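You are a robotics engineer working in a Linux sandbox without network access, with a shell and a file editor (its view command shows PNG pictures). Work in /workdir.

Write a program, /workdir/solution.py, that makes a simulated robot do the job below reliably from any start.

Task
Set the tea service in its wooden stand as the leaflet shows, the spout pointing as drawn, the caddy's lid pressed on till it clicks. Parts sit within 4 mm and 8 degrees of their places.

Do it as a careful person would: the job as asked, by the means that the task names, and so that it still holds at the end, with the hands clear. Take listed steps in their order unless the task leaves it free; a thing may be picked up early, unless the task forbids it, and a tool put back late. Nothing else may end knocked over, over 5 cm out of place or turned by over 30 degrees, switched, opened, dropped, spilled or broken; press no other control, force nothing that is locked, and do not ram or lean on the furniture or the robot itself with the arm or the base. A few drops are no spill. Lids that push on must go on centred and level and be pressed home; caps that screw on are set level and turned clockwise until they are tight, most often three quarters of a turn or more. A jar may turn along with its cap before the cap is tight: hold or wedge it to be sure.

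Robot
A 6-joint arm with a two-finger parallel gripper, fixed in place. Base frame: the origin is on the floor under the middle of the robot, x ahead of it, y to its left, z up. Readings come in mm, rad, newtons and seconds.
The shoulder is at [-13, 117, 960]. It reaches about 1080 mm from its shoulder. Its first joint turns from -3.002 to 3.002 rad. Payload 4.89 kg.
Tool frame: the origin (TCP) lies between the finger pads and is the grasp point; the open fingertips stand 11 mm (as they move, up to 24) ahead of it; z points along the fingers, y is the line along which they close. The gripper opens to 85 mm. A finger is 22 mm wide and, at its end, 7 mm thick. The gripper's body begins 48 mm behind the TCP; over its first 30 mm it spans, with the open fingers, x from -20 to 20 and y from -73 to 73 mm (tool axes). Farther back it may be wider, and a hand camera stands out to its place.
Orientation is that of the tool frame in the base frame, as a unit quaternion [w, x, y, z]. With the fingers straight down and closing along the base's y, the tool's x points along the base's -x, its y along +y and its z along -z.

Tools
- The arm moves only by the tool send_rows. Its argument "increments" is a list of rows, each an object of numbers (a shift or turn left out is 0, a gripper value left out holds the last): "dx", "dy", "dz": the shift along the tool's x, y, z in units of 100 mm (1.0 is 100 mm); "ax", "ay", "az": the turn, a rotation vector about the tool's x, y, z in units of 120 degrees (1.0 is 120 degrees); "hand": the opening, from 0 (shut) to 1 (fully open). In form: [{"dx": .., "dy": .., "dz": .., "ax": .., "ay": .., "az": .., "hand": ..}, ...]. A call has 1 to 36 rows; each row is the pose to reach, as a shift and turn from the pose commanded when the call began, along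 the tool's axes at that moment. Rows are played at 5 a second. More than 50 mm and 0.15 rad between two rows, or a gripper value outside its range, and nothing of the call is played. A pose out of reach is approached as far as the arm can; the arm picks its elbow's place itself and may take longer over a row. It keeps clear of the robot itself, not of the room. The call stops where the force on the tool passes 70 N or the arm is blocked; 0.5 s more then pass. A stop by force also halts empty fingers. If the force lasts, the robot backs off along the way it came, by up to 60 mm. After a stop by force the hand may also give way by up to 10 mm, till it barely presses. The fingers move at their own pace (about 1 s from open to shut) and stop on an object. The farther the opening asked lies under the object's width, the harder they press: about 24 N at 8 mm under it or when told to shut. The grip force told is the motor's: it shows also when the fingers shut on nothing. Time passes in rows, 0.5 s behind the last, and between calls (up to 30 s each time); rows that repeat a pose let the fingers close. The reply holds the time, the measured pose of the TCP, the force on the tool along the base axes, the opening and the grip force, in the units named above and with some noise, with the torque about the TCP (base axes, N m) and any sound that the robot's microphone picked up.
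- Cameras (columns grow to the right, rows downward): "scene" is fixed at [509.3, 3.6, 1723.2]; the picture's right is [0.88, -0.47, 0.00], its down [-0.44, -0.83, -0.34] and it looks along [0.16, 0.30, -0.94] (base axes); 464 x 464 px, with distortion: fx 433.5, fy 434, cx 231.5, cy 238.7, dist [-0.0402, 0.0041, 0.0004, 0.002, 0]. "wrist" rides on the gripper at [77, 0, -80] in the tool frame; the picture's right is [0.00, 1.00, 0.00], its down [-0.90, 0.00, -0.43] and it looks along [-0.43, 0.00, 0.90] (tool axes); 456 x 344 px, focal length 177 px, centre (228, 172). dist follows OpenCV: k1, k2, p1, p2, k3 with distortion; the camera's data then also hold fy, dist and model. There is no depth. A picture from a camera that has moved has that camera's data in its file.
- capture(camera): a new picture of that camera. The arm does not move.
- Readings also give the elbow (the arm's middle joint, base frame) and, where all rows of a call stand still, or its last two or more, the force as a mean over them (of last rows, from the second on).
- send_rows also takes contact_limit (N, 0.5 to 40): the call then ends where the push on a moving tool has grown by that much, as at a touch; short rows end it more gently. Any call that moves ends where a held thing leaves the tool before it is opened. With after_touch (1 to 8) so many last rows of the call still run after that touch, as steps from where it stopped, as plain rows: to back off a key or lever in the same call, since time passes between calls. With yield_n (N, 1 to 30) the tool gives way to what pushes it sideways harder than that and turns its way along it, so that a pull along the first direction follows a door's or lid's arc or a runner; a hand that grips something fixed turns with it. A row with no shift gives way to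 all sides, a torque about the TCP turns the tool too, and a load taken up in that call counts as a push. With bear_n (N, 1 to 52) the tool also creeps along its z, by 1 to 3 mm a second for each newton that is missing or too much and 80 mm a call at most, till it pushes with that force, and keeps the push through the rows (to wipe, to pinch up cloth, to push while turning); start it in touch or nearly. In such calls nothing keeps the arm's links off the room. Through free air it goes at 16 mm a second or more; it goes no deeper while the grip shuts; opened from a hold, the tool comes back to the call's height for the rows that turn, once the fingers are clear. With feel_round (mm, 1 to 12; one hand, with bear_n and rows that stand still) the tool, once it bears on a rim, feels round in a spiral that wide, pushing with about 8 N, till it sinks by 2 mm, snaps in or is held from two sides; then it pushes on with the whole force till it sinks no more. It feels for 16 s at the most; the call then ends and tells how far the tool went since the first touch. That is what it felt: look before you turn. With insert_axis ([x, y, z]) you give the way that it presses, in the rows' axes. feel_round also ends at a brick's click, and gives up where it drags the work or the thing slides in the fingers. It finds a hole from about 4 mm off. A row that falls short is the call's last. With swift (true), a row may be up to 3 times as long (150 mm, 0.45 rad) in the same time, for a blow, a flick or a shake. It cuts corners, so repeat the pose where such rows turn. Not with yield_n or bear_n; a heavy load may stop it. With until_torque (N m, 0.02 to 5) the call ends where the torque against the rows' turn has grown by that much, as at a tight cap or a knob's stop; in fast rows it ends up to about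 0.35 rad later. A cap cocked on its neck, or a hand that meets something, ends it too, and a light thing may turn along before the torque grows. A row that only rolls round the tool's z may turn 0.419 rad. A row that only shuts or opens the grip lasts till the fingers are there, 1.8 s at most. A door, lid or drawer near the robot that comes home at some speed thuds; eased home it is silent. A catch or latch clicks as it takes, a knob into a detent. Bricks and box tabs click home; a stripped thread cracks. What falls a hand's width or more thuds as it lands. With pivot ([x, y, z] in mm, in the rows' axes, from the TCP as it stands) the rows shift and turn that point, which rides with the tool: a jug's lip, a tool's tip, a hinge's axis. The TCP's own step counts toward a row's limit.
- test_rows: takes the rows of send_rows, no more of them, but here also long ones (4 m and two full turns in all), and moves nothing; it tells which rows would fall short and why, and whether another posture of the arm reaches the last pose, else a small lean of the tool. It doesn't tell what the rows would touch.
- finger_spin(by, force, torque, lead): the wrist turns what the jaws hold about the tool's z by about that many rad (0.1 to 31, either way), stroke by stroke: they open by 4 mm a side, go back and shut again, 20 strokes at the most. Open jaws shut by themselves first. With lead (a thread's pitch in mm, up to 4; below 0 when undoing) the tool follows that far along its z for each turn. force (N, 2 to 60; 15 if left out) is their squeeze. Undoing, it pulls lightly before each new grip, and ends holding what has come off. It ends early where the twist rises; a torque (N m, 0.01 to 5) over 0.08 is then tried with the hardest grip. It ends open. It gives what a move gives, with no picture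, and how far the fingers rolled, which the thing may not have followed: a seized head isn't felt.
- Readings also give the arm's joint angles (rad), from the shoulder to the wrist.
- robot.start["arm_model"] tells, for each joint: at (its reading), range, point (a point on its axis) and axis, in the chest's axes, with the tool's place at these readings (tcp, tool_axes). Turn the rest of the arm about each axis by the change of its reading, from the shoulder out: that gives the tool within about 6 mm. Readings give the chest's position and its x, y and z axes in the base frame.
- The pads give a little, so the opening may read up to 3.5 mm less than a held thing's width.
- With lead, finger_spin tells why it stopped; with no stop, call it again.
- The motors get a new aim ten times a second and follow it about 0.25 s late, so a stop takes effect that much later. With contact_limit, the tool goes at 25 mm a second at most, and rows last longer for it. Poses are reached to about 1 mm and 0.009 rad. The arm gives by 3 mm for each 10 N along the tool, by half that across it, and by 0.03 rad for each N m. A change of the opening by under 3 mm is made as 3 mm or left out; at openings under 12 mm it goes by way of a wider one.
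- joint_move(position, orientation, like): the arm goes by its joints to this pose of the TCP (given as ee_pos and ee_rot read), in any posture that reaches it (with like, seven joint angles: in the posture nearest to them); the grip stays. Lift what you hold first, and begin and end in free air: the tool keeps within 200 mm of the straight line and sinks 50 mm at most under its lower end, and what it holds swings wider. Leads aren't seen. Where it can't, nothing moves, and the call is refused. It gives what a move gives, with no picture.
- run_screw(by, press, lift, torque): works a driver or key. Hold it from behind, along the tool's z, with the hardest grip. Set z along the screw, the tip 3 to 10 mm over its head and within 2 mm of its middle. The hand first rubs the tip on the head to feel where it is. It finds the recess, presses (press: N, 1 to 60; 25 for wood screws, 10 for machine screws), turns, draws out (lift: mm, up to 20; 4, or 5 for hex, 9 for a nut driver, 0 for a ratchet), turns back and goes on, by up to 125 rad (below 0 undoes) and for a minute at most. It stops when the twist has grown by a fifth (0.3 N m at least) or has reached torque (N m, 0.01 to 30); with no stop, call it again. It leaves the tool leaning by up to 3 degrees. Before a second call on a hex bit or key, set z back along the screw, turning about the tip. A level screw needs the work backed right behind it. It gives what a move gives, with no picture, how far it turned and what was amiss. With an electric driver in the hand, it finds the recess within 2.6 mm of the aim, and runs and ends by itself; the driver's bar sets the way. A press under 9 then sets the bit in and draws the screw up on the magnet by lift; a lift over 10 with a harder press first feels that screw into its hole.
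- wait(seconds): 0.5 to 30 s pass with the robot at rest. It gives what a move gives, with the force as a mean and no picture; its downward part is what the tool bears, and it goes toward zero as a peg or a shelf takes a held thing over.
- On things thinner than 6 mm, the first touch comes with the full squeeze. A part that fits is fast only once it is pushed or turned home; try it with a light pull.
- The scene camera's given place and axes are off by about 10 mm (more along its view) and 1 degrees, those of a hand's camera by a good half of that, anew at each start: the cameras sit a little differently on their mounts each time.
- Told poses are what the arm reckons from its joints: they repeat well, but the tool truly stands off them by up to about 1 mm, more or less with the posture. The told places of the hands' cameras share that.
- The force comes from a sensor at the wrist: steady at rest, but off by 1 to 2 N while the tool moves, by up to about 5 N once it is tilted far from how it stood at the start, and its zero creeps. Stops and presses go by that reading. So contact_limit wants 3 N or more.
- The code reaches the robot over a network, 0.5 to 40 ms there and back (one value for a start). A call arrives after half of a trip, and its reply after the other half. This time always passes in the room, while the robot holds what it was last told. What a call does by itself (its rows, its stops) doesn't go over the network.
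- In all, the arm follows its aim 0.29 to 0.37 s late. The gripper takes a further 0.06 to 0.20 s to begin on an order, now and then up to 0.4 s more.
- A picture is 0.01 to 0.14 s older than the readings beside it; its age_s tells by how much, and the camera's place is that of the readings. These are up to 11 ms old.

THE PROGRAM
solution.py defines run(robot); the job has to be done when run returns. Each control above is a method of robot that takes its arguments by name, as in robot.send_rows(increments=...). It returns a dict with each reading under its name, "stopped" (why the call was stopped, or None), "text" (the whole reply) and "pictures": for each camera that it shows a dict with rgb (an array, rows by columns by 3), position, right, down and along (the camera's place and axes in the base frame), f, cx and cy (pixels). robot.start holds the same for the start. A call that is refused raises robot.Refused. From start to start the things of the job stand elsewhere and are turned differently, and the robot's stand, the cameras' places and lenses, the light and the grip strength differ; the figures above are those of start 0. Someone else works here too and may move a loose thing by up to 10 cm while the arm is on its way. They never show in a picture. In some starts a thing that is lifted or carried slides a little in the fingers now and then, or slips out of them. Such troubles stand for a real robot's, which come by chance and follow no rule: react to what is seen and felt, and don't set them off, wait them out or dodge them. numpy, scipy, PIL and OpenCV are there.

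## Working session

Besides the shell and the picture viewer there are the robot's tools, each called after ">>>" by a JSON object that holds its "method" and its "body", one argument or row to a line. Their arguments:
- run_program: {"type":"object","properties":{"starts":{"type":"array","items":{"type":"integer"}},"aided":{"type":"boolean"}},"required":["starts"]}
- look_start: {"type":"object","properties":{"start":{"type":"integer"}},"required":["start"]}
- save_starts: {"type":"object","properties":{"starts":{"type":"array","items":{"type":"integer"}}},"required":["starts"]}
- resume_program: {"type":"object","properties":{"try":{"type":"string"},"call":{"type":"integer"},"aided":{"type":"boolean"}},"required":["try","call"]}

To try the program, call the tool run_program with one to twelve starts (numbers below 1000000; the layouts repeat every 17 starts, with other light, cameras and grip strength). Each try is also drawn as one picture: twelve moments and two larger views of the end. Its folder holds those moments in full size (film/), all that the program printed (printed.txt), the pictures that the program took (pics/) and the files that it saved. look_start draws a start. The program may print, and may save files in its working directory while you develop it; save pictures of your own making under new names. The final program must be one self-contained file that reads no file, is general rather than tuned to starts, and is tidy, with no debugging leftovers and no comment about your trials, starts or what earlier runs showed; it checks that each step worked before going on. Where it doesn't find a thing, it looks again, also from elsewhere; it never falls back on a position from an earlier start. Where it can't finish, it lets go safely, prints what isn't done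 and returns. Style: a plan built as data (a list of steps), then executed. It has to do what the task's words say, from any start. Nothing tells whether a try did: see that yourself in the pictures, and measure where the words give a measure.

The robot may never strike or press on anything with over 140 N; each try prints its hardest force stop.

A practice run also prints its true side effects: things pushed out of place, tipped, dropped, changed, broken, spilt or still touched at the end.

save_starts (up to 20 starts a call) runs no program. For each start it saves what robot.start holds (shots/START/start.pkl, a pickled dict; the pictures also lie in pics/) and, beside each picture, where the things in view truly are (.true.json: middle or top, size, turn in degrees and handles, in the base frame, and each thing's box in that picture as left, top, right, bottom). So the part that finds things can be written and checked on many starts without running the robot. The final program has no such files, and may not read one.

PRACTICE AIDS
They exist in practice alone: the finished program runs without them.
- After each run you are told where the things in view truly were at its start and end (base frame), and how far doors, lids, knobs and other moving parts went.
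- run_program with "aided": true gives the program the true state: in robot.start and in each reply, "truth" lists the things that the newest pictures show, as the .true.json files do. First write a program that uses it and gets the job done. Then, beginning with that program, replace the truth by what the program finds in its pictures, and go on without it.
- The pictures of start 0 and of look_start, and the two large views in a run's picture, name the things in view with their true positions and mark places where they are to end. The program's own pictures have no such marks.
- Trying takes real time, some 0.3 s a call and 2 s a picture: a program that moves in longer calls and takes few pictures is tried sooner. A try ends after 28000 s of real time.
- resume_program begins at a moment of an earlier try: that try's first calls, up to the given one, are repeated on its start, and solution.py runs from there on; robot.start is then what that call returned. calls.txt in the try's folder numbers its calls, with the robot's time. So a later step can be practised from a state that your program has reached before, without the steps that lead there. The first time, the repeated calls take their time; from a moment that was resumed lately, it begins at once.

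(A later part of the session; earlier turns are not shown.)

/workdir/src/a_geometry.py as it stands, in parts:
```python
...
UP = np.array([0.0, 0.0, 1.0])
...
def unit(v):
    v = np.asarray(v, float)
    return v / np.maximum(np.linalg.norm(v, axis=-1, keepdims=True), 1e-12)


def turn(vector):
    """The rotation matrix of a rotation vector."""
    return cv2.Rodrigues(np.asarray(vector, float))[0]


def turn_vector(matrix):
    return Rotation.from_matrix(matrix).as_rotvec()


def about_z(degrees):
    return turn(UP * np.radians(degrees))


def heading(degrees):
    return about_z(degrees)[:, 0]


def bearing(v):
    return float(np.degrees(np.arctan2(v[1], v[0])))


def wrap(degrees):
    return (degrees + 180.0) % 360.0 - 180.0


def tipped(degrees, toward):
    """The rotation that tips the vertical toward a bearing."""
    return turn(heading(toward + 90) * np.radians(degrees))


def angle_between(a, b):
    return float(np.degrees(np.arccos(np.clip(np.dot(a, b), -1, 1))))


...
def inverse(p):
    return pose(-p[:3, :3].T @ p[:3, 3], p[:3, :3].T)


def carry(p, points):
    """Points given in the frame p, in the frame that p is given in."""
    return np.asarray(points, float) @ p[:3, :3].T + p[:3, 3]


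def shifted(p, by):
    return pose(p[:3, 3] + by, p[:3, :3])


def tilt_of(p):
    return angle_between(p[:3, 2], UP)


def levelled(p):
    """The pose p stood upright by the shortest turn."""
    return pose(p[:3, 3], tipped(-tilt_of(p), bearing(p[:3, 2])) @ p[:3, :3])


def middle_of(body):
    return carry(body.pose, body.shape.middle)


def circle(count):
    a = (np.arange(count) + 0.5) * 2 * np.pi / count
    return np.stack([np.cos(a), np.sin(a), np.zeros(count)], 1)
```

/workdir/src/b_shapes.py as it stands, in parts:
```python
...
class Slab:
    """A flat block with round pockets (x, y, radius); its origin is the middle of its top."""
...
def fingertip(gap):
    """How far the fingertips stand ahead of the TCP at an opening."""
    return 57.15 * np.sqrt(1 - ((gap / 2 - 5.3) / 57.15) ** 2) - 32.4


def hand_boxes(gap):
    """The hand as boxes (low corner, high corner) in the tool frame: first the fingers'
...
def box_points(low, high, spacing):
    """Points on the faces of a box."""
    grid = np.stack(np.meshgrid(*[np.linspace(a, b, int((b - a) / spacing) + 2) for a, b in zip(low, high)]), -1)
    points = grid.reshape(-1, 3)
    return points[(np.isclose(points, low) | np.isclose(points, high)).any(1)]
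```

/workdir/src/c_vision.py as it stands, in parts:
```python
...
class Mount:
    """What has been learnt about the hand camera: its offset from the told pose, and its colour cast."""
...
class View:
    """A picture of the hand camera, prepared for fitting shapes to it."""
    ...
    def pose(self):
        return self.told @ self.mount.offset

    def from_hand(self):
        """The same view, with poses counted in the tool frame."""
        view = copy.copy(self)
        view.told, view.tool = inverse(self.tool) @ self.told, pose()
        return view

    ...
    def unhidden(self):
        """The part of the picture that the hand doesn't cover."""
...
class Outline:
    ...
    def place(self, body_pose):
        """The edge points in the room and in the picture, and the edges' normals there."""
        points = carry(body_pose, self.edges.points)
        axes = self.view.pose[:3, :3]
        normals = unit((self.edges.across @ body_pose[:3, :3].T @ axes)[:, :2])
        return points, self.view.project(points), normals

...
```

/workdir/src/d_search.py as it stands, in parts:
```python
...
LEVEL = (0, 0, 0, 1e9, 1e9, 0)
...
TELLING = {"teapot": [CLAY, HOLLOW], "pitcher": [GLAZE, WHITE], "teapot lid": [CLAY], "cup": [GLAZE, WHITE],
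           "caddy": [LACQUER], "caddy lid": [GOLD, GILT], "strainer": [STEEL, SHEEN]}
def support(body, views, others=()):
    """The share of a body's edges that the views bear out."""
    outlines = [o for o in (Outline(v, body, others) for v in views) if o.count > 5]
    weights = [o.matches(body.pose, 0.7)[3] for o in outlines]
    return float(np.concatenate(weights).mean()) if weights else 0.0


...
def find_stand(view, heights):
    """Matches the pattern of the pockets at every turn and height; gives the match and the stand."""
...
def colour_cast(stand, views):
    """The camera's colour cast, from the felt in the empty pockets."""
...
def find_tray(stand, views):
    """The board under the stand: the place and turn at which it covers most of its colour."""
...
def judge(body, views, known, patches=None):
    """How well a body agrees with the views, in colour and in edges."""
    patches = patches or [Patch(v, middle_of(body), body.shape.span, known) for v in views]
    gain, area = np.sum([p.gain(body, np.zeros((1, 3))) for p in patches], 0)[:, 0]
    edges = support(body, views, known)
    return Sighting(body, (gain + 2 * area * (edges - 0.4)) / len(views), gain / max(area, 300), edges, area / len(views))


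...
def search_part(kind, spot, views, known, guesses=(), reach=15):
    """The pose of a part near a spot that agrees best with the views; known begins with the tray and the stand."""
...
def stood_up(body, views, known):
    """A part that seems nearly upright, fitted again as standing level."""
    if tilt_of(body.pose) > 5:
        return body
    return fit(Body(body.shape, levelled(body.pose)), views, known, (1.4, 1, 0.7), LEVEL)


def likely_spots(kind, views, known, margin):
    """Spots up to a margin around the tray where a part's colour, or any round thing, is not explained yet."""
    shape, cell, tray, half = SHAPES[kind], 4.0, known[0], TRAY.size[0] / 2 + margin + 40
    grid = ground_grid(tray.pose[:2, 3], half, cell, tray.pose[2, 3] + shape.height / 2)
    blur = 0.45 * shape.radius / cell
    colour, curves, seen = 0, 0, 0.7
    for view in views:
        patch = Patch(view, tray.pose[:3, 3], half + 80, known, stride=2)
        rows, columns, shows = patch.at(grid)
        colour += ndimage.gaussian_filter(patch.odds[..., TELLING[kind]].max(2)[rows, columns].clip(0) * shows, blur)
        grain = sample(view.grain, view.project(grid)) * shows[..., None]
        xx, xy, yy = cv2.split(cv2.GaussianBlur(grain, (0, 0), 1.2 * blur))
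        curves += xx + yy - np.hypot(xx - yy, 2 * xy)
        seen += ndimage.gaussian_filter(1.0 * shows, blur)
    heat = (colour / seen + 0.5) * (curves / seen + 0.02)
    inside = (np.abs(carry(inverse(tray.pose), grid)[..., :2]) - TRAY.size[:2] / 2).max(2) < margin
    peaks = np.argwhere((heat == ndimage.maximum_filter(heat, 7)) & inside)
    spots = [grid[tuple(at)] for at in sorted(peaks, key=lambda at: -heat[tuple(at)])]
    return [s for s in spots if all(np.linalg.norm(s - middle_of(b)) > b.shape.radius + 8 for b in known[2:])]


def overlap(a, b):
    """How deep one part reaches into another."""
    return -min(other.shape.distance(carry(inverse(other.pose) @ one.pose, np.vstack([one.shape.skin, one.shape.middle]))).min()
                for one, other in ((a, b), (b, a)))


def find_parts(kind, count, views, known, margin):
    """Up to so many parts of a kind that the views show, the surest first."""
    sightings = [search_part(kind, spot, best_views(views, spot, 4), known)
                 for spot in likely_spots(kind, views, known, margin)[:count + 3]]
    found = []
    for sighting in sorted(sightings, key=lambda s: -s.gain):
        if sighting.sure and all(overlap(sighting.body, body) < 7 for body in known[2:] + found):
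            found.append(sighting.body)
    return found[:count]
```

```bash
cd /workdir && python - <<'E'
p='src/d_search.py'; s=open(p).read()
old=s[s.index("    peaks = np.argwhere((heat =="):s.index("def overlap")]
s=s.replace(old,'''    heat *= inside
    for body in known[2:]:
        heat[np.linalg.norm(grid - middle_of(body), axis=2) < body.shape.radius + 8] = 0
    peaks = np.argwhere((heat == ndimage.maximum_filter(heat, 9)) & (heat > 0.15 * heat.max()))
    return [grid[tuple(at)] for at in sorted(peaks, key=lambda at: -heat[tuple(at)])[:9]]


''')
s=s.replace("likely_spots(kind, views, known, margin)[:count + 3]]","likely_spots(kind, views, known, margin)]")
open(p,'w').write(s)
E
cat > src/e_arm.py <<'E'
# ------------------------------------------------------------------ the arm

DOWN = np.diag([-1.0, 1.0, -1.0])
SHOULDER = np.array([60.0, 0.0, 960.0])
FULL_OPENING = 85.0

Posture = namedtuple("Posture", "swing roll stretch wrist")


class Trouble(Exception):
    """Something did not go as planned; the step is tried again from a new look."""


def posture(tool):
    """The arm's first and last joint (degrees), its stretch, and the middles of the wrist's joints."""
    centre = tool[:3, 3] - 242 * tool[:3, 2]
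    out = centre - SHOULDER
    swing = bearing(out) - np.degrees(np.arcsin(min(1.0, 133.8 / np.hypot(out[0], out[1]))))
    side = heading(swing + 90)
    ahead = unit(np.cross(tool[:3, 2], side))
    roll = bearing([-ahead @ tool[:3, 0], ahead @ tool[:3, 1]])
    wrist = centre - np.array([0 * ahead, 100 * ahead, 100 * ahead + 133.8 * side])
    return Posture(swing, roll, np.linalg.norm(wrist[2] - SHOULDER), wrist)


def lean_of(tool):
    return angle_between(-tool[:3, 2], UP)


def strain(tool):
    """How awkward a pose of the tool is for the arm; infinite where it is out of bounds."""
    if lean_of(tool) > 64:
        return np.inf
    arm = posture(tool)
    if not 300 < arm.stretch < 800 or abs(arm.roll) > 165:
        return np.inf
    return (lean_of(tool) / 30) ** 2 + 0.5 * (arm.roll / 150) ** 2 + max(0.0, arm.stretch - 770) / 15


def place_lean_yaw(tool):
    """A tool pose as numbers that can be blended without passing the last joint's stop."""
    lean = heading(bearing(-tool[:3, 2]) + 90) * np.radians(lean_of(tool))
    arm = posture(tool)
    near = arm.swing - arm.roll
    yaw = near + wrap(bearing(-turn(-lean) @ tool[:3, 0]) - near)
    return np.concatenate([tool[:3, 3], lean, [np.radians(yaw)]])


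def between(start, goal, pace):
    """Poses from one tool pose to another, at most pace apart."""
    a, b = place_lean_yaw(start), place_lean_yaw(goal)
    turning = np.linalg.norm(b[3:6] - a[3:6]) + abs(b[6] - a[6])
    count = int(max(np.linalg.norm(b[:3] - a[:3]) / pace, turning / 0.14)) + 1
    return [pose(p[:3], turn(p[3:6]) @ turn(UP * p[6]) @ DOWN) for p in np.linspace(a, b, count + 1)[1:]]


def raised(tool, height):
    return shifted(tool, UP * max(0.0, height - tool[2, 3]))


class Arm:
    """Sends the tool along paths of poses and keeps the newest readings."""

    def __init__(self, robot):
        self.robot = robot
        self.read(robot.start)
        self.aim, self.opening = self.tool, FULL_OPENING

    def read(self, reply):
        w, x, y, z = reply["ee_rot"]
        self.tool = pose(reply["ee_pos"], Rotation.from_quat([x, y, z, w]).as_matrix())
        self.gap, self.force = reply["finger_gap"], np.array(reply["contact_force"])
        self.stopped, self.text = reply["stopped"], reply["text"]

    def play(self, path, **options):
        """Follows a path; tells whether it got to the end without a stop."""
        while path:
            rows = []
            for target in path[:36]:
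                step = inverse(self.aim) @ target
                turning = turn_vector(step[:3, :3])
                if np.linalg.norm(turning) > 2.8:
                    break
                values = [*step[:3, 3] / 100, *turning / np.radians(120), self.opening / FULL_OPENING]
                rows.append(dict(zip(("dx", "dy", "dz", "ax", "ay", "az", "hand"), map(float, values))))
            self.read(self.robot.send_rows(increments=rows, **options))
            self.aim, path = path[len(rows) - 1], path[len(rows):]
            if self.stopped or np.linalg.norm(self.tool[:3, 3] - self.aim[:3, 3]) > 3:
                self.aim = self.tool
                return False
        return True

    def go(self, corners, pace=45):
        """Moves through free air, along straight lines from corner to corner."""
        path = [self.aim]
        for corner in corners:
            if not np.allclose(corner, path[-1], atol=1e-3):
                path += between(path[-1], corner, pace) + [corner]
        if not self.play(path[1:]):
            raise Trouble(f"the arm was stopped on its way ({self.stopped or 'out of reach'})")

    def feel(self, goal, pace, limit):
        """Moves toward a pose till something is touched; tells whether something was."""
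        return not self.play(between(self.aim, goal, pace), contact_limit=limit)

    def set_gap(self, opening):
        self.opening = min(opening, FULL_OPENING)
        for _ in range(3):
            before = self.gap
            self.play([self.aim])
            if abs(self.gap - self.opening) < 2 or abs(self.gap - before) < 0.5:
                break
E
cat > src/f_planning.py <<'E'
# ------------------------------------------------------------------ choosing grips

# Where the pads meet a part (height over its foot), its width there, and how far the tips may pass that spot.
Grip = namedtuple("Grip", "level width depths")
GRIPS = {"teapot": Grip(30, 71.4, (11, 7)), "teapot lid": Grip(25, 15.8, (6, 4)), "pitcher": Grip(56, 54.4, (18,)),
         "strainer": Grip(25, 57.8, (4.5,)), "caddy": Grip(50, 45.6, (15,)), "caddy lid": Grip(13, 46, (5.5,)),
         "cup": Grip(36, 45.2, (15, 11))}
PLAY = 13.0


def grasps(kind):
    """Poses of the tool in a part's frame, each with a small cost for being shallow or slanted."""
    level, width, depths = GRIPS[kind]
    for pitch in range(-180, 180, 12):
        for depth in depths:
            for yaw in range(0, 360, 15):
                axes = about_z(yaw) @ turn([0, np.radians(pitch), 0]) @ DOWN
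                yield pose(UP * level - axes[:, 2] * (fingertip(width) - depth), axes), 0.1 * (depths[0] - depth)


@lru_cache(maxsize=None)
def hand_points(gap):
    """Points on the hand, with the least room that each must have and the room that is wished for."""
    groups = [np.vstack([box_points(low, high, spacing) for low, high in boxes])
              for boxes, spacing in ((hand_boxes(gap)[:4], 5.5), (hand_boxes(gap)[4:-1], 11))]
    groups.append(np.vstack([circle(16) * 38 - UP * back for back in range(98, 240, 20)]))
    return np.vstack([np.column_stack([points, np.tile(room, (len(points), 1))])
                      for points, room in zip(groups, ((1.2, 6), (4, 16), (8, 30)))])


def tightness(tool, points, bodies):
    """For each body, how near the points and the wrist come to it: 0 as wished, 1 the least room."""
    wrist = np.column_stack([posture(tool).wrist, [60] * 3, [100] * 3])
    points = np.vstack([np.column_stack([carry(tool, points[:, :3]), points[:, 3:]]), wrist])
    result = np.zeros(len(bodies))
    for i, body in enumerate(bodies):
        near = points[np.linalg.norm(points[:, :3] - middle_of(body), axis=1) < body.shape.span + points[:, 4]]
        room = body.shape.distance(carry(inverse(body.pose), near[:, :3]))
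        result[i] = ((near[:, 4] - room) / (near[:, 4] - near[:, 3])).max(initial=0)
    return result


def crowding(tool, width, bodies):
    """The cost of coming straight down to a pose, gripping or letting go there, and rising again."""
    tight = np.zeros(len(bodies))
    for gap, lift in ((width + 5, 0), (width + PLAY, 0), (width + PLAY, 15), (width + PLAY, 35)):
        points = hand_points(min(gap, FULL_OPENING))
        tight = np.maximum(tight, tightness(shifted(tool, UP * lift), points, bodies))
        if tight.max() > 1:
            return np.inf
    return 3 * (tight ** 2).sum()


def pose_strain(tool):
    return max(strain(tool), strain(shifted(tool, UP * 50)))


class Releases:
    """The poses in which a part may be left, as (extra cost, pose), among the bodies around."""

    def __init__(self, kind, targets, bodies):
        self.width, self.targets, self.bodies, self.costs = GRIPS[kind].width, targets, bodies, {}

    def cost(self, tool):
        key = (np.round(tool, 2) + 0.0).tobytes()
        if key not in self.costs:
            cost = pose_strain(tool)
            self.costs[key] = cost + crowding(tool, self.width, self.bodies) if cost < np.inf else cost
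        return self.costs[key]

    def best(self, grasp, now, bound=np.inf):
        """The cheapest target for a part held by a grasp, the tool being now at a pose."""
        best = (bound, None)
        for extra, target in self.targets:
            if extra < best[0]:
                tool = target @ grasp
                cost = extra + 0.15 * (1 - tool[:3, 0] @ now[:3, 0]) + self.cost(tool)
                best = min(best, (cost, target), key=lambda option: option[0])
        return best


def choose_grasp(kind, part, releases):
    """The grasp that costs least for taking a part and for leaving it."""
    options = [(extra + pose_strain(part.pose @ grasp), grasp) for grasp, extra in grasps(kind)]
    bound, best = np.inf, None
    for cost, grasp in sorted(options, key=lambda option: option[0]):
        if cost >= bound:
            break
        tool = part.pose @ grasp
        cost += crowding(tool, releases.width, releases.bodies + [part])
        if cost < bound:
            leaving, target = releases.best(grasp, tool, bound - cost)
            if target is not None:
                bound, best = cost + leaving, grasp
    if best is None:
        raise Trouble("no grip is free")
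    return best


def all_round(place, extra=0.0):
    return [(extra, pose(place[:3, 3], about_z(degrees) @ place[:3, :3])) for degrees in range(0, 360, 15)]


def view_pose(target, yaw, lean, distance, bodies, floor):
    """A tool pose that shows a point; yaw counts from the way out from the arm's foot."""
    outward = bearing(target - SHOULDER)
    for extra in range(0, 60, 5):
        axes = tipped(-extra, outward) @ tipped(-lean, outward + yaw) @ about_z(outward + yaw) @ DOWN
        tool = pose(target - axes @ [35 - 0.2 * distance, 0, distance], axes)
        while tool[2, 3] < floor or tightness(tool, hand_points(FULL_OPENING), bodies).max(initial=0) > 0:
            tool = shifted(tool, 5 * (UP - axes[:, 2]))
        if posture(tool).stretch < 785:
            return tool
    raise Trouble("a place is out of reach")
E
cat > src/g_scene.py <<'E'
# ------------------------------------------------------------------ looking around

TABLE = Slab((4000, 4000, 100), NOTHING)
LEAFLET = Slab((600, 520, 300), NOTHING)
PARTS = {**{kind: kind for kind in SHAPES if kind != "cup"}, **{f"cup {n}": "cup" for n in range(1, 5)}}


class Scene:
    """What is known of the things on the table, and the moves that find it out."""

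    def __init__(self, robot):
        self.robot, self.arm, self.mount = robot, Arm(robot), Mount()
        self.tray = self.stand = self.held = None
        self.parts = {}

    def known(self, *without):
        return [self.tray, self.stand] + [body for name, body in self.parts.items() if name not in without]

    def obstacles(self, *without):
        """The known bodies, the table, and the slope behind the tray where the leaflet stands."""
        if self.tray is None:
            return []
        back = self.tray.pose[:3, 1] * np.sign(self.tray.pose[:3, 1] @ (self.tray.pose[:3, 3] - SHOULDER))
        corners = np.vstack([carry(p, box_points(-s.size / 2, s.size / 2, 1e4)) for s, p in self.known()[:2]])
        table = shifted(self.tray.pose, -UP * TRAY.size[2])
        foot = table[:3, 3] + back * (((corners - table[:3, 3]) @ back).max() + 15)
        slope = pose(foot, tipped(-60, bearing(back)) @ about_z(bearing(back))) @ pose((300, 0, 0))
        return self.known(*without) + [Body(TABLE, table), Body(LEAFLET, slope)]

    @property
    def floor(self):
        """The height at which the empty hand passes over everything."""
        return self.stand.pose[2, 3] + 90

    def look(self):
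        picture = self.robot.capture(camera="wrist")["pictures"]["wrist"]
        return View(picture, self.mount, self.arm.tool, self.arm.gap)

    def travel(self, goal):
        """Takes the hand up, across and down; what it holds goes no higher than it must."""
        start, points = self.arm.aim, hand_points(round(self.arm.gap))
        height = min(start[2, 3], goal[2, 3]) if self.held else self.floor
        if self.held:
            name, grasp = self.held
            skin = carry(inverse(grasp), SHAPES[PARTS[name]].skin)
            points = np.vstack([points, np.column_stack([skin, np.tile((4, 12), (len(skin), 1))])])
        bodies = self.obstacles()
        for _ in range(20):
            across = [raised(start, height)] + between(raised(start, height), raised(goal, height), 10)
            if all(tightness(tool, points, bodies).max(initial=0) < 0.1 for tool in across):
                break
            height += 8
        self.arm.go([raised(start, height), raised(goal, height), goal], pace=25 if self.held else 45)

    def view_of(self, target, yaw, lean, distance):
        self.travel(view_pose(target, yaw, lean, distance, self.obstacles(), self.floor))
        return self.look()

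    def spot_stand(self):
        """Looks down from high up, in one direction after another, till the stand shows."""
        for toward in (25, -10, 55, -45):
            self.arm.go([raised(self.arm.aim, 1000), pose(SHOULDER + 560 * heading(toward) + 160 * UP, DOWN)])
            view = self.look()
            match, stand = find_stand(view, range(716, 840, 30) if self.stand is None else [self.stand.pose[2, 3]])
            if match > 0.45:
                self.stand = fit(stand, [view], widths=(3, 2, 1.4, 1), stiffness=LEVEL)
                return view
        raise Trouble("the stand is not to be seen")

    def calibrate(self):
        """Fits the stand and the camera's offset to views from all round, then finds the tray and the parts."""
        self.tray, self.mount.error = None, np.zeros(6)
        views = [self.spot_stand()]
        rounds = ([(-200, -50, 0, 210), (200, 10, 0, 210)],
                  [(0, 80, 20, 150), (0, 40, -12, 150), (0, -20, 25, 150), (0, -40, -12, 150), (0, -100, 20, 150)])
        for shots in rounds:
            middle = self.stand.pose[:3, 3]
            views += [self.view_of(middle + [-110 * bool(side), side, 0], *shot) for side, *shot in shots]
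            self.stand = fit(self.stand, views, (), (6, 4, 3, 2, 1.4, 1, 0.7), LEVEL, mount=self.mount)
        if support(self.stand, views) < 0.65:
            raise Trouble("the stand's pictures do not agree")
        for view in views:
            view.free = view.unhidden()
        self.mount.cast = colour_cast(self.stand, views)
        self.tray = find_tray(self.stand, views)
        self.search(views)

    def search(self, views=()):
        """Looks over the table for the parts whose place isn't known, from more places and farther out each time."""
        views = list(views)
        for margin, distance, shots in ((50, 210, [(-200, 0), (200, 0)] + [(0, -60), (0, 60)] * (not views)),
                                        (130, 160, [(x, y) for x in (-280, -90, 90, 280) for y in (-130, 100)])):
            if len(self.parts) == len(PARTS):
                return
            for x, y in shots:
                target = carry(self.tray.pose, (x, y, 0))
                views.append(self.view_of(target, 0, 10, distance))
            for kind in TELLING:
                names = [name for name in PARTS if PARTS[name] == kind and name not in self.parts]
                found = find_parts(kind, len(names), views, self.known(), margin) if names else []
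                self.parts.update(zip(names, sorted(found, key=lambda b: middle_of(b) @ self.stand.pose[:3, 0])))

    def measure(self, name):
        """Looks at a part from two sides and fits it anew; tells whether it is there."""
        body = self.parts[name]
        spot = middle_of(body)
        turns = sorted((-45, 45), key=lambda yaw: abs(posture(self.arm.aim).roll + yaw))
        views = [self.view_of(spot, yaw, 10, 110) for yaw in turns]
        sighting = search_part(PARTS[name], spot, views, self.known(name), [body.pose])
        if sighting.sure:
            self.parts[name] = stood_up(sighting.body, views, self.known(name))
        else:
            del self.parts[name]
        return sighting.sure

    def locate(self, name):
        """Measures a part, searching for it if it isn't where it was."""
        for _ in range(3):
            if name not in self.parts:
                self.search()
            if name in self.parts and self.measure(name):
                return self.parts[name]
        raise Trouble("it is not to be seen")
E
cat > src/h_job.py <<'E'
# ------------------------------------------------------------------ the job

# A step: the part, what it goes on, its foot's place there, how deep it goes in, and what else counts.
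Step = namedtuple("Step", "part base seat depth keyed clicks", defaults=(False, False))


def in_pocket(part, **options):
    return Step(part, "stand", (*POCKETS[part][:2], -STAND.depth), STAND.depth, **options)


def on_rim(part, base, depth, **options):
    return Step(part, base, (0, 0, SHAPES[base].height - depth), depth, **options)


PLAN = [
    in_pocket("teapot", keyed=True),
    on_rim("teapot lid", "teapot", 7.3),
    in_pocket("pitcher"),
    on_rim("strainer", "pitcher", 20),
    in_pocket("caddy"),
    on_rim("caddy lid", "caddy", 6, clicks=True),
    in_pocket("cup 1"),
    in_pocket("cup 2"),
    in_pocket("cup 3"),
    in_pocket("cup 4"),
]


class Job(Scene):
    """Carries out the steps."""

    def seat(self, step):
        base = self.stand if step.base == "stand" else self.parts[step.base]
        return levelled(base.pose) @ pose(step.seat)

    def in_place(self, step):
        error = inverse(self.seat(step)) @ self.parts[step.part].pose
        turned = abs(bearing(error[:3, 0])) if step.keyed else 0
        return np.hypot(*error[:2, 3]) < 3 and abs(error[2, 3]) < 2.5 and tilt_of(error) < 5 and turned < 4

    def releases(self, step):
        seat = self.seat(step)
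        targets = [(0.0, seat)] + all_round(seat, 4.0)[1:] if step.keyed else all_round(seat)
        return Releases(PARTS[step.part], targets, self.obstacles(step.part))

    def pick(self, step):
        name, kind, arm = step.part, PARTS[step.part], self.arm
        part, width = self.parts[name], GRIPS[kind].width
        grasp = choose_grasp(kind, part, self.releases(step))
        tool = part.pose @ grasp
        arm.opening = min(width + PLAY, FULL_OPENING)
        self.travel(shifted(tool, UP * 55))
        if not judge(part, [self.look()], self.known(name)).sure:
            raise Trouble("it has moved")
        if arm.feel(tool, 5, 6):
            raise Trouble("the fingers met something")
        arm.set_gap(0)
        if abs(arm.gap - width) > 6:
            raise Trouble("the grip missed")
        self.held = name, inverse(self.parts.pop(name).pose) @ arm.tool

    def in_hand(self):
        name, grasp = self.held
        view = self.look().from_hand()
        body = fit(Body(SHAPES[PARTS[name]], inverse(grasp)), [view], (), (4, 2.5, 1.6, 1, 0.7), (3, 300, 3, 1e5, 1e3, 1e3))
        return body, judge(body, [view], [])

    def put(self, step):
        arm, (name, grasp) = self.arm, self.held
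        target = self.releases(step).best(grasp, arm.tool)[1]
        self.travel(shifted(target @ grasp, UP * (step.depth + 14)))
        self.in_hand()
        arm.go([shifted(target @ grasp, UP * (step.depth + 4))])
        arm.feel(shifted(target @ grasp, -UP * 4), 1.2, 4)
        self.parts[name] = Body(SHAPES[PARTS[name]], arm.tool @ inverse(grasp))
        self.held = None
        arm.set_gap(GRIPS[PARTS[name]].width + PLAY)
        arm.go([shifted(arm.aim, UP * 40)], pace=15)
        arm.opening = FULL_OPENING

    def do(self, step):
        for _ in range(3):
            self.locate(step.part)
            if self.in_place(step):
                return
            self.pick(step)
            self.put(step)
            if step.clicks: self.locate(step.part); return


def run(robot):
    job = Job(robot)
    job.calibrate()
    for step in PLAN:
        job.do(step)
E
cat > src/z_dev.py <<'E'
# ---- development only
import pickle as _pickle, time as _time, traceback as _tb
np.set_printoptions(precision=1, suppress=True, linewidth=200)
_NAMES = {'teapot': 'clay teapot', 'pitcher': 'tea pitcher', 'caddy': 'tea caddy', 'cup': 'small tea cup', 'teapot lid': 'teapot lid', 'strainer': 'tea strainer', 'caddy lid': 'caddy lid'}
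class _Rec:
    def __init__(s, r): s.r = r; s.start = r.start; s.Refused = r.Refused; s.log = []; s.truth = []; s.n = 0; s.t = 0; s.pics = 0
    def __getattr__(s, k):
        def f(**kw):
            rep = getattr(s.r, k)(**kw); s.n += 1; s.t = rep.get('t', s.t)
            if k == 'capture': s.truth = rep.get('truth', []); s.pics += 1
            s.log.append((k, kw, dict(rep)))
            opts = {a: b for a, b in kw.items() if a != 'increments'}
            extra = {a: b for a, b in rep.items() if a not in _USUAL}
            if k != 'capture' and (rep['stopped'] or extra or 'bear_n' in opts):
                print('      #%d' % s.n, opts, 'z', rep['ee_pos'][2], 'F', rep['contact_force'], 'gap', rep['finger_gap'], str(rep['stopped'])[:150], extra or '')
            return rep
        return f
_USUAL = {'stopped', 'text', 't', 'ee_pos', 'ee_rot', 'contact_force', 'ft_torque', 'finger_gap', 'grip_force', 'joint angles', 'elbow', "joints allow a turn about the tool's z of", 'chest position', 'chest axes', 'truth', 'pictures'}
def _vs(job, name, body):
    T = [t for t in job.robot.truth if t['name'] == _NAMES[PARTS[name]]]
    if not T: return ''
    t = min(T, key=lambda t: np.linalg.norm(t['centre'] - middle_of(body)))
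    return 'err %s truetilt %d' % (middle_of(body) - t['centre'], t['tilt'])
def _wrap(owner, name, after):
    f = getattr(owner, name) if isinstance(owner, type) else owner[name]
    def g(*a, **k):
        t0 = _time.process_time(); r = f(*a, **k); after(r, _time.process_time() - t0, *a, **k); return r
    setattr(owner, name, g) if isinstance(owner, type) else owner.__setitem__(name, g)
_G = globals(); _last = {}
_wrap(_G, 'search_part', lambda r, dt, *a, **k: _last.update(s=r))
def _measure(r, dt, job, name):
    s = _last['s']; b = job.parts.get(name, s.body); step = [p for p in PLAN if p.part == name][0]
    try: e = inverse(job.seat(step)) @ b.pose; e = 'SEAT %s yaw %.0f' % (e[:3, 3], bearing(e[:3, 0]) * step.keyed) if np.linalg.norm(e[:3, 3]) < 25 else ''
    except KeyError: e = ''
    print('#%d t%.0f measure %s %s at %s tilt %.0f c%.2f e%.2f' % (job.robot.n, job.robot.t, name, r, middle_of(b), tilt_of(s.body.pose), s.colour, s.edges), _vs(job, name, b), e)
_wrap(Scene, 'measure', _measure)
_wrap(Scene, 'search', lambda r, dt, job, *a: print('#%d search cpu %.0f missing' % (job.robot.n, dt), [n for n in PARTS if n not in job.parts], 'mount', job.mount.error[:3]))
def _grasp(g, dt, kind, part, rel):
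    t = part.pose @ g; c, tg = rel.best(g, t); u = tg @ g
    print('   grasp pitch %.0f pick lean %.0f roll %.0f str %.0f crowd %.1f | put lean %.0f roll %.0f cost %.1f cpu %.1f' % (lean_of(g), lean_of(t), posture(t).roll, posture(t).stretch, crowding(t, rel.width, rel.bodies + [part]), lean_of(u), posture(u).roll, c, dt))
_wrap(_G, 'choose_grasp', _grasp)
def _inhand(r, dt, job):
    name, grasp = job.held; body, s = r; e = Body(body.shape, inverse(grasp))
    print('#%d   in hand gap %.1f moved %s turn %s c%.2f e%.2f' % (job.robot.n, job.arm.gap, middle_of(body) - middle_of(e), np.degrees(turn_vector(body.pose[:3, :3] @ e.pose[:3, :3].T)), s.colour, s.edges), _vs(job, name, Body(body.shape, job.arm.tool @ e.pose)))
_wrap(Job, 'in_hand', _inhand)
def _put(r, dt, job, step):
    if step.part in job.parts: print('#%d   put off seat' % job.robot.n, (inverse(job.seat(step)) @ job.parts[step.part].pose)[:3, 3])
_wrap(Job, 'put', _put)
_run = run
def run(robot):
    r = _Rec(robot)
    try: _run(r)
    except Exception: _tb.print_exc(); print(_tb.format_exc()[-900:])
    print('calls', r.n, 'pics', r.pics, 'robot time', r.t, 'cpu %.0f' % _time.process_time())
    _pickle.dump(r.log, open('log.pkl', 'wb'))
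E
cat > tmp/build.py <<'E'
import glob,sys
fs=sorted(glob.glob('/workdir/src/[a-y]_*.py'))+(['/workdir/src/z_dev.py'] if 'dev' in sys.argv else [])
open('/workdir/solution.py','w').write('\n\n\n'.join(open(f).read().strip('\n') for f in fs)+'\n')
E
python tmp/build.py dev && python -c "import solution" && wc -l solution.py
```

```text
1284 solution.py
```

>>> {"method": "run_program", "body": {
  "starts": [0],
  "aided": true
}}

```text
start 0: the program ran to its end; ended at 405 s after 210 calls; force stops 0; side effects: none; picture: runs/007_start0/film.png
truly, at the start (base frame, mm): wooden tea stand middle [805.0, 280.0, 760.0], turned -90.0 degrees; clay teapot middle [886.0, 541.0, 771.0], turned -166.0 degrees; tea pitcher middle [788.0, 21.0, 775.0], turned 151.0 degrees; tea caddy middle [897.0, 80.0, 775.0], turned -53.0 degrees; small tea cup middle [735.0, 500.0, 763.0], turned -90.0 degrees; small tea cup middle [626.0, 533.0, 763.0], turned -4.0 degrees; small tea cup middle [626.0, 431.0, 763.0], turned -60.0 degrees; small tea cup middle [608.0, 9.0, 763.0], turned -170.0 degrees; teapot lid middle [602.0, 227.0, 758.0], turned 21.0 degrees; tea strainer middle [668.0, 344.0, 758.0], turned 14.0 degrees; caddy lid middle [627.0, 113.0, 753.0], turned -172.0 degrees
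truly, at the end (base frame, mm): wooden tea stand middle [805.0, 280.0, 760.0], turned -90.0 degrees; clay teapot middle [838.0, 346.0, 787.0], turned -90.0 degrees; tea pitcher middle [841.0, 244.0, 791.0], turned 168.0 degrees; tea caddy middle [840.0, 176.0, 791.0], turned -18.0 degrees; small tea cup middle [755.0, 314.0, 779.0], turned -84.0 degrees; small tea cup middle [756.0, 382.0, 779.0], turned -20.0 degrees; small tea cup middle [755.0, 247.0, 779.0], turned -58.0 degrees; small tea cup middle [755.0, 178.0, 779.0], turned -152.0 degrees; teapot lid middle [838.0, 347.0, 820.0], turned 23.0 degrees; tea strainer middle [841.0, 244.0, 817.0], turned 7.0 degrees; caddy lid middle [840.0, 177.0, 825.0], turned 171.0 degrees; tea things board middle [750.0, 280.0, 739.0], turned -90.0 degrees; tea service leaflet middle [1085.0, 228.0, 868.0], turned -103.0 degrees
n force': [0.27, -0.7, -0.29]}
#168   put off seat [-0.  -0.1 -0.9]
#172 t336 measure cup 2 True at [754.5 313.6 780.6] tilt 1 c0.96 e0.75 err [-0.5 -0.4  1.6] truetilt 0 SEAT [ 0.1 -0.2 -0.1] yaw 0
#176 t341 measure cup 3 True at [625.3 430.7 763.9] tilt 0 c0.96 e0.75 err [-0.7 -0.3  0.9] truetilt 0 
   grasp pitch 0 pick lean 0 roll -2 str 602 crowd 1.6 | put lean 0 roll -21 cost 0.0 cpu 1.5
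      #180 {} z 788.7 F [0.4, -0.4, -0.5] gap 45.5 None {'mean force': [0.52, -0.44, -0.28]}
      #181 {} z 788.7 F [0.7, -0.4, -0.3] gap 45.5 None {'mean force': [0.55, -0.44, -0.35]}
#183   in hand gap 45.5 moved [ 0.2 -0.  -0.9] turn [ 0.  -0.5  0. ] c0.76 e0.79 err [-0.5  0.1  0.6] truetilt 0
      #185 {'contact_limit': 4} z 804.5 F [0.2, -0.6, -0.2] gap 45.5 stopped in row 20: the force on the tool changed by as much as was asked; the commanded pose now lies on the row's line, as far along as the tool got {'stopped in row 20': "the force on the tool changed by as much as was asked; the commanded pose now lies on the row's line, as far along as the tool got"}
      #186 {} z 804.5 F [-0.1, -0.4, -0.2] gap 58.3 None {'mean force': [0.36, -0.47, -0.26]}
#187   put off seat [-0.9  0.1 -1. ]
#191 t371 measure cup 3 True at [754.8 246.6 780.6] tilt 0 c0.97 e0.79 err [-0.2 -0.4  1.6] truetilt 0 SEAT [-0.9  0.2 -0.1] yaw 0
#195 t377 measure cup 4 True at [607.1   8.9 764.3] tilt 1 c0.95 e0.77 err [-0.9 -0.1  1.3] truetilt 0 
   grasp pitch 0 pick lean 0 roll -26 str 436 crowd 1.6 | put lean 0 roll -26 cost 0.0 cpu 1.5
      #199 {} z 788.0 F [0.0, -0.3, -0.1] gap 44.7 None {'mean force': [-0.03, -0.43, 0.01]}
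      #200 {} z 788.0 F [0.1, -0.6, -0.1] gap 44.7 None {'mean force': [-0.04, -0.45, -0.04]}
#202   in hand gap 44.7 moved [-0.  -0.  -0.2] turn [0. 0. 0.] c0.75 e0.78 err [-1.2 -0.   1.2] truetilt 0
      #204 {'contact_limit': 4} z 804.4 F [0.4, -0.4, 0.4] gap 44.7 stopped in row 20: the force on the tool changed by as much as was asked; the commanded pose now lies on the row's line, as far along as the tool got {'stopped in row 20': "the force on the tool changed by as much as was asked; the commanded pose now lies on the row's line, as far along as the tool got"}
      #205 {} z 804.4 F [0.5, -0.1, 0.0] gap 58.3 None {'mean force': [0.49, -0.1, 0.08]}
#206   put off seat [ 0.4 -0.4  0. ]
#210 t405 measure cup 4 True at [754.4 177.3 780.6] tilt 1 c0.95 e0.77 err [-0.6 -0.7  1.6] truetilt 0 SEAT [ 0.5 -0.2 -0.1] yaw 0
calls 210 pics 70 robot time 405.3 cpu 75
```

```bash
cd /workdir
grep -v "mean force" runs/007_start0/printed.txt | cut -c1-175 | head -62; grep -o "stopped in row [0-9]*: .*got {" runs/007_start0/printed.txt | head -1
```

```text
#20 search cpu 48 missing [] mount [2.  0.6 0.8]
#24 t66 measure teapot True at [884.9 540.6 771.5] tilt 1 c0.88 e0.76 err [-1.1 -0.4  0.5] truetilt 0 
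   grasp pitch 24 pick lean 24 roll -3 str 783 crowd 1.5 | put lean 24 roll -98 cost 1.0 cpu 0.5
#31   in hand gap 71.9 moved [-0.2 -0.  -1.3] turn [ 0.2 -3.1  0.3] c0.94 e0.66 err [-0.2 -0.2  0.8] truetilt 0
      #33 {'contact_limit': 4} z 799.7 F [0.2, -1.2, -0.7] gap 71.9 stopped in row 20: the force on the tool changed by as much as was asked; the commanded pose now lies on th
#35   put off seat [ 0.1  0.3 -0.7]
#39 t96 measure teapot True at [837.3 346.1 789.1] tilt 1 c0.72 e0.72 err [-0.7  0.1  2.1] truetilt 0 SEAT [-0.4 -0.3  1. ] yaw 0
#43 t103 measure teapot lid True at [601.2 226.6 759. ] tilt 1 c0.99 e0.74 err [-0.8 -0.4  1. ] truetilt 0 
   grasp pitch 0 pick lean 0 roll -5 str 477 crowd 1.3 | put lean 0 roll -0 cost 0.0 cpu 1.1
#50   in hand gap 15.7 moved [-0.1  0.   0.1] turn [-0.  -0.6 -0. ] c0.99 e0.78 err [-0.7 -1.6  0.2] truetilt 0
      #52 {'contact_limit': 4} z 849.4 F [0.1, -0.6, 0.7] gap 15.7 stopped in row 13: the force on the tool changed by as much as was asked; the commanded pose now lies on the
#54   put off seat [-0.2 -0.1 -1.8]
#58 t130 measure teapot lid True at [837.4 347.4 821.8] tilt 3 c0.30 e0.70 err [-0.6  0.4  1.8] truetilt 0 SEAT [-1.3  0.  -1.1] yaw 0
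#62 t136 measure pitcher True at [787.4  20.8 776.3] tilt 1 c0.93 e0.77 err [-0.6 -0.2  1.3] truetilt 0 
   grasp pitch 0 pick lean 0 roll -22 str 621 crowd 1.6 | put lean 0 roll -22 cost 0.0 cpu 0.8
#69   in hand gap 54.5 moved [ 0.4  0.  -0.3] turn [-0.   0.6  0. ] c0.78 e0.77 err [-0.1 -0.2  1.3] truetilt 0
      #71 {'contact_limit': 4} z 819.7 F [0.0, -0.5, 0.1] gap 54.5 stopped in row 20: the force on the tool changed by as much as was asked; the commanded pose now lies on the
#73   put off seat [-0.5 -0.5 -0.4]
#77 t165 measure pitcher True at [839.9 244.1 792.8] tilt 1 c0.95 e0.79 err [-1.1  0.1  1.8] truetilt 0 SEAT [-0.4 -0.8  0.1] yaw 0
#81 t171 measure strainer True at [667.5 343.6 760.2] tilt 1 c0.92 e0.73 err [-0.5 -0.4  2.2] truetilt 0 
   grasp pitch 0 pick lean 0 roll -3 str 589 crowd 1.6 | put lean 0 roll -7 cost 0.3 cpu 1.1
#88   in hand gap 57.7 moved [ 0.1 -0.1 -0. ] turn [ 0.  -0.2 -0. ] c0.28 e0.68 err [-0.5  0.4  1.4] truetilt 1
      #90 {'contact_limit': 4} z 843.9 F [-0.5, -0.5, 0.0] gap 57.7 stopped in row 24: the force on the tool changed by as much as was asked; the commanded pose now lies on th
#92   put off seat [ 0.4 -0.3 -0.2]
#96 t201 measure strainer True at [840.3 243.4 818.1] tilt 1 c0.42 e0.75 err [-0.7 -0.6  1.1] truetilt 0 SEAT [ 0.  -0.9 -0.6] yaw -0
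#100 t206 measure caddy True at [897.   79.9 775.6] tilt 0 c0.53 e0.77 err [ 0.  -0.1  0.6] truetilt 0 
   grasp pitch 0 pick lean 0 roll -43 str 735 crowd 1.5 | put lean 0 roll -72 cost 0.1 cpu 0.6
#107   in hand gap 46.1 moved [-0.3 -0.  -0.9] turn [-0.1  0.3  0. ] c0.46 e0.83 err [-0.8  0.2  0.5] truetilt 1
      #109 {'contact_limit': 4} z 816.9 F [0.3, -0.6, 0.3] gap 46.1 stopped in row 19: the force on the tool changed by as much as was asked; the commanded pose now lies on th
#111   put off seat [ 0.3 -0.5 -0.7]
#115 t232 measure caddy True at [840.  176.7 792.1] tilt 1 c0.51 e0.75 err [0.  0.7 1.1] truetilt 0 SEAT [-0.1 -0.5 -0.5] yaw 0
#119 t238 measure caddy lid True at [626.3 112.7 754.1] tilt 3 c0.92 e0.75 err [-0.7 -0.3  1.1] truetilt 0 
   grasp pitch 0 pick lean 0 roll 25 str 465 crowd 1.5 | put lean 0 roll 47 cost 0.8 cpu 1.1
#126   in hand gap 46.1 moved [ 0.4 -0.   0.6] turn [-0.  -1.4 -0. ] c0.93 e0.82 err [-0.3  0.1  1.8] truetilt 0
      #128 {'contact_limit': 4} z 846.8 F [0.1, -1.1, 0.0] gap 46.1 stopped in row 12: the force on the tool changed by as much as was asked; the commanded pose now lies on th
#130   put off seat [-0.2  0.1  0.4]
#134 t265 measure caddy lid True at [839.6 176.8 825.7] tilt 2 c0.82 e0.78 err [-0.4 -0.2  0.7] truetilt 0 SEAT [-0.4  0.3 -0.4] yaw -0
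#138 t272 measure cup 1 True at [625.4 532.7 764.3] tilt 0 c0.97 e0.78 err [-0.6 -0.3  1.3] truetilt 0 
   grasp pitch 0 pick lean 0 roll 3 str 669 crowd 1.6 | put lean 0 roll 4 cost 0.0 cpu 1.4
#145   in hand gap 45.5 moved [-0.  -0.1 -0.6] turn [-0.  -0.5 -0. ] c0.76 e0.78 err [-1.1 -0.1  0.8] truetilt 0
      #147 {'contact_limit': 4} z 803.5 F [0.4, -0.4, 0.4] gap 45.5 stopped in row 20: the force on the tool changed by as much as was asked; the commanded pose now lies on th
#149   put off seat [ 0.3  0.6 -0.7]
#153 t299 measure cup 1 True at [755.3 381.3 781. ] tilt 3 c0.95 e0.76 err [-0.7 -0.7  2. ] truetilt 0 SEAT [0.5 0.5 0.3] yaw 0
#157 t307 measure cup 2 True at [734.4 499.6 763.9] tilt 0 c0.93 e0.73 err [-0.6 -0.4  0.9] truetilt 0 
   grasp pitch 0 pick lean 0 roll 4 str 732 crowd 1.6 | put lean 0 roll -16 cost 0.0 cpu 1.2
#164   in hand gap 45.5 moved [ 0.2  0.  -0.8] turn [ 0.  -0.2 -0. ] c0.77 e0.81 err [-0.6 -0.5  1. ] truetilt 0
      #166 {'contact_limit': 4} z 804.6 F [0.5, -0.7, 0.1] gap 45.5 stopped in row 20: the force on the tool changed by as much as was asked; the commanded pose now lies on th
#168   put off seat [-0.  -0.1 -0.9]
#172 t336 measure cup 2 True at [754.5 313.6 780.6] tilt 1 c0.96 e0.75 err [-0.5 -0.4  1.6] truetilt 0 SEAT [ 0.1 -0.2 -0.1] yaw 0
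#176 t341 measure cup 3 True at [625.3 430.7 763.9] tilt 0 c0.96 e0.75 err [-0.7 -0.3  0.9] truetilt 0 
   grasp pitch 0 pick lean 0 roll -2 str 602 crowd 1.6 | put lean 0 roll -21 cost 0.0 cpu 1.5
#183   in hand gap 45.5 moved [ 0.2 -0.  -0.9] turn [ 0.  -0.5  0. ] c0.76 e0.79 err [-0.5  0.1  0.6] truetilt 0
      #185 {'contact_limit': 4} z 804.5 F [0.2, -0.6, -0.2] gap 45.5 stopped in row 20: the force on the tool changed by as much as was asked; the commanded pose now lies on t
#187   put off seat [-0.9  0.1 -1. ]
#191 t371 measure cup 3 True at [754.8 246.6 780.6] tilt 0 c0.97 e0.79 err [-0.2 -0.4  1.6] truetilt 0 SEAT [-0.9  0.2 -0.1] yaw 0
#195 t377 measure cup 4 True at [607.1   8.9 764.3] tilt 1 c0.95 e0.77 err [-0.9 -0.1  1.3] truetilt 0 
   grasp pitch 0 pick lean 0 roll -26 str 436 crowd 1.6 | put lean 0 roll -26 cost 0.0 cpu 1.5
#202   in hand gap 44.7 moved [-0.  -0.  -0.2] turn [0. 0. 0.] c0.75 e0.78 err [-1.2 -0.   1.2] truetilt 0
      #204 {'contact_limit': 4} z 804.4 F [0.4, -0.4, 0.4] gap 44.7 stopped in row 20: the force on the tool changed by as much as was asked; the commanded pose now lies on th
#206   put off seat [ 0.4 -0.4  0. ]
#210 t405 measure cup 4 True at [754.4 177.3 780.6] tilt 1 c0.95 e0.77 err [-0.6 -0.7  1.6] truetilt 0 SEAT [ 0.5 -0.2 -0.1] yaw 0
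calls 210 pics 70 robot time 405.3 cpu 75
stopped in row 20: the force on the tool changed by as much as was asked; the commanded pose now lies on the row's line, as far along as the tool got {
```

View /workdir/runs/007_start0/film.png

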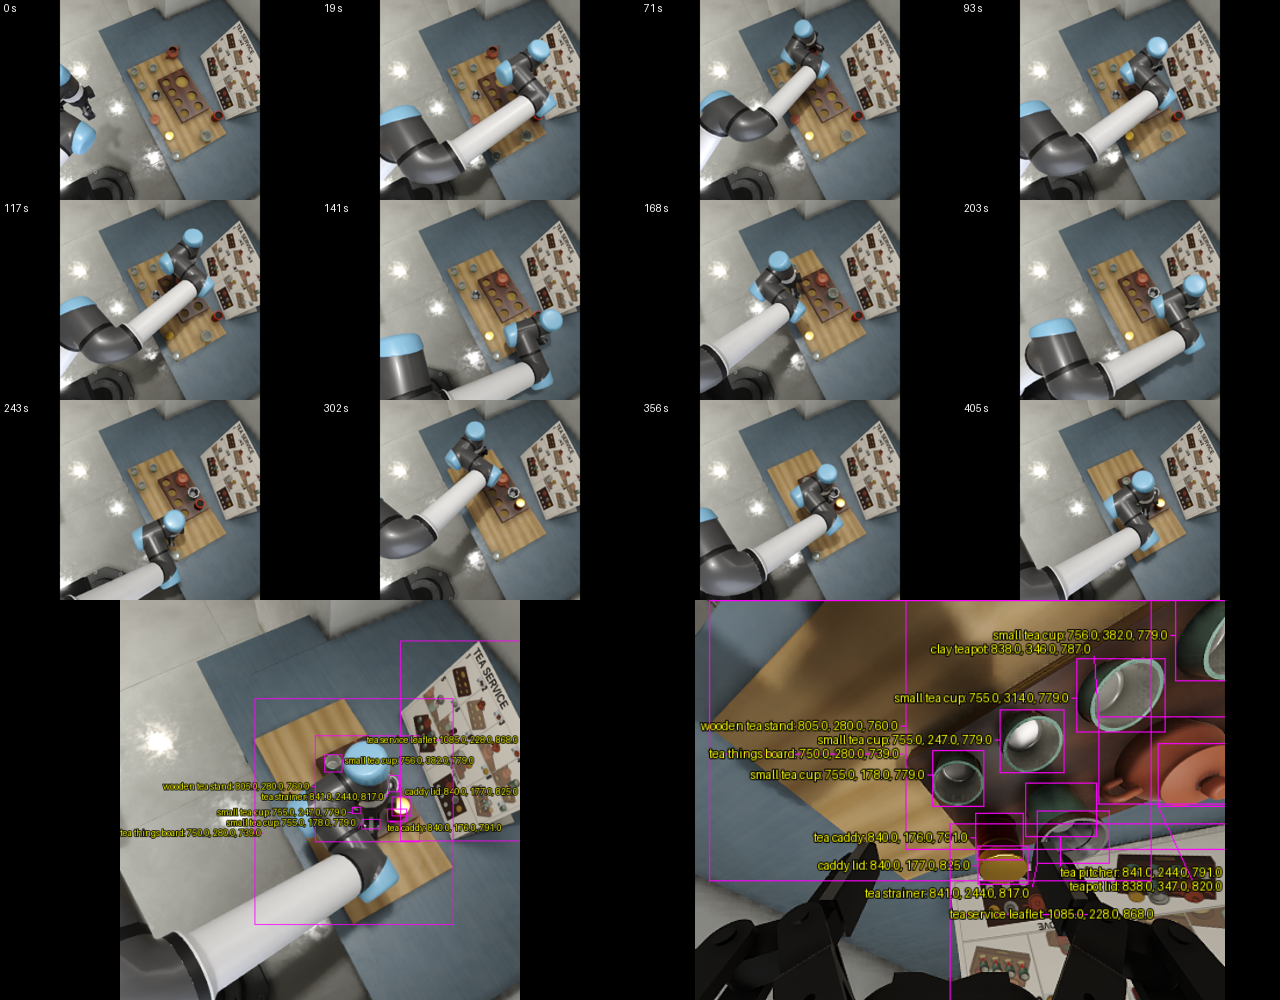

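```bash
cd /workdir && sed -n 126,133p runs/007_start0/calls.txt | cut -c1-200; cat src/a_geometry.py src/b_shapes.py src/e_arm.py > solution.py; cat >> solution.py <<'E'
def run(robot):
    a=Arm(robot); print(a.tool[:3,3],a.gap)
    a.set_gap(0); print(a.gap)
    a.feel(shifted(a.aim,-UP*50),1.5,4); print(a.text, a.tool[:3,3])
    for f in (5,10,15,20,25,30,35,40,45,52):
        r=robot.send_rows(increments=[{'hand':0}]*8,bear_n=f); print(f,r['ee_pos'],r['contact_force'],{k:v for k,v in r.items() if 'sound' in k or 'hear' in k or 'micro' in k})
        if f in (5,) or 'click' in r['text']: print(r['text'])
    r=robot.send_rows(increments=[{'dz':-.1*k,'hand':0} for k in range(1,7)]); print(r['ee_pos'])
    r=robot.send_rows(increments=[{'hand':1}]); print(r['ee_pos'])
    print([t for t in robot.capture(camera='wrist')['truth'] if 'caddy' in t['name']])
E
```

```text
126 253.0 s capture
127 254.1 s send_rows
128 257.1 s send_rows
129 258.3 s send_rows
130 259.8 s send_rows
131 261.3 s send_rows
132 261.3 s capture
133 264.8 s send_rows
```

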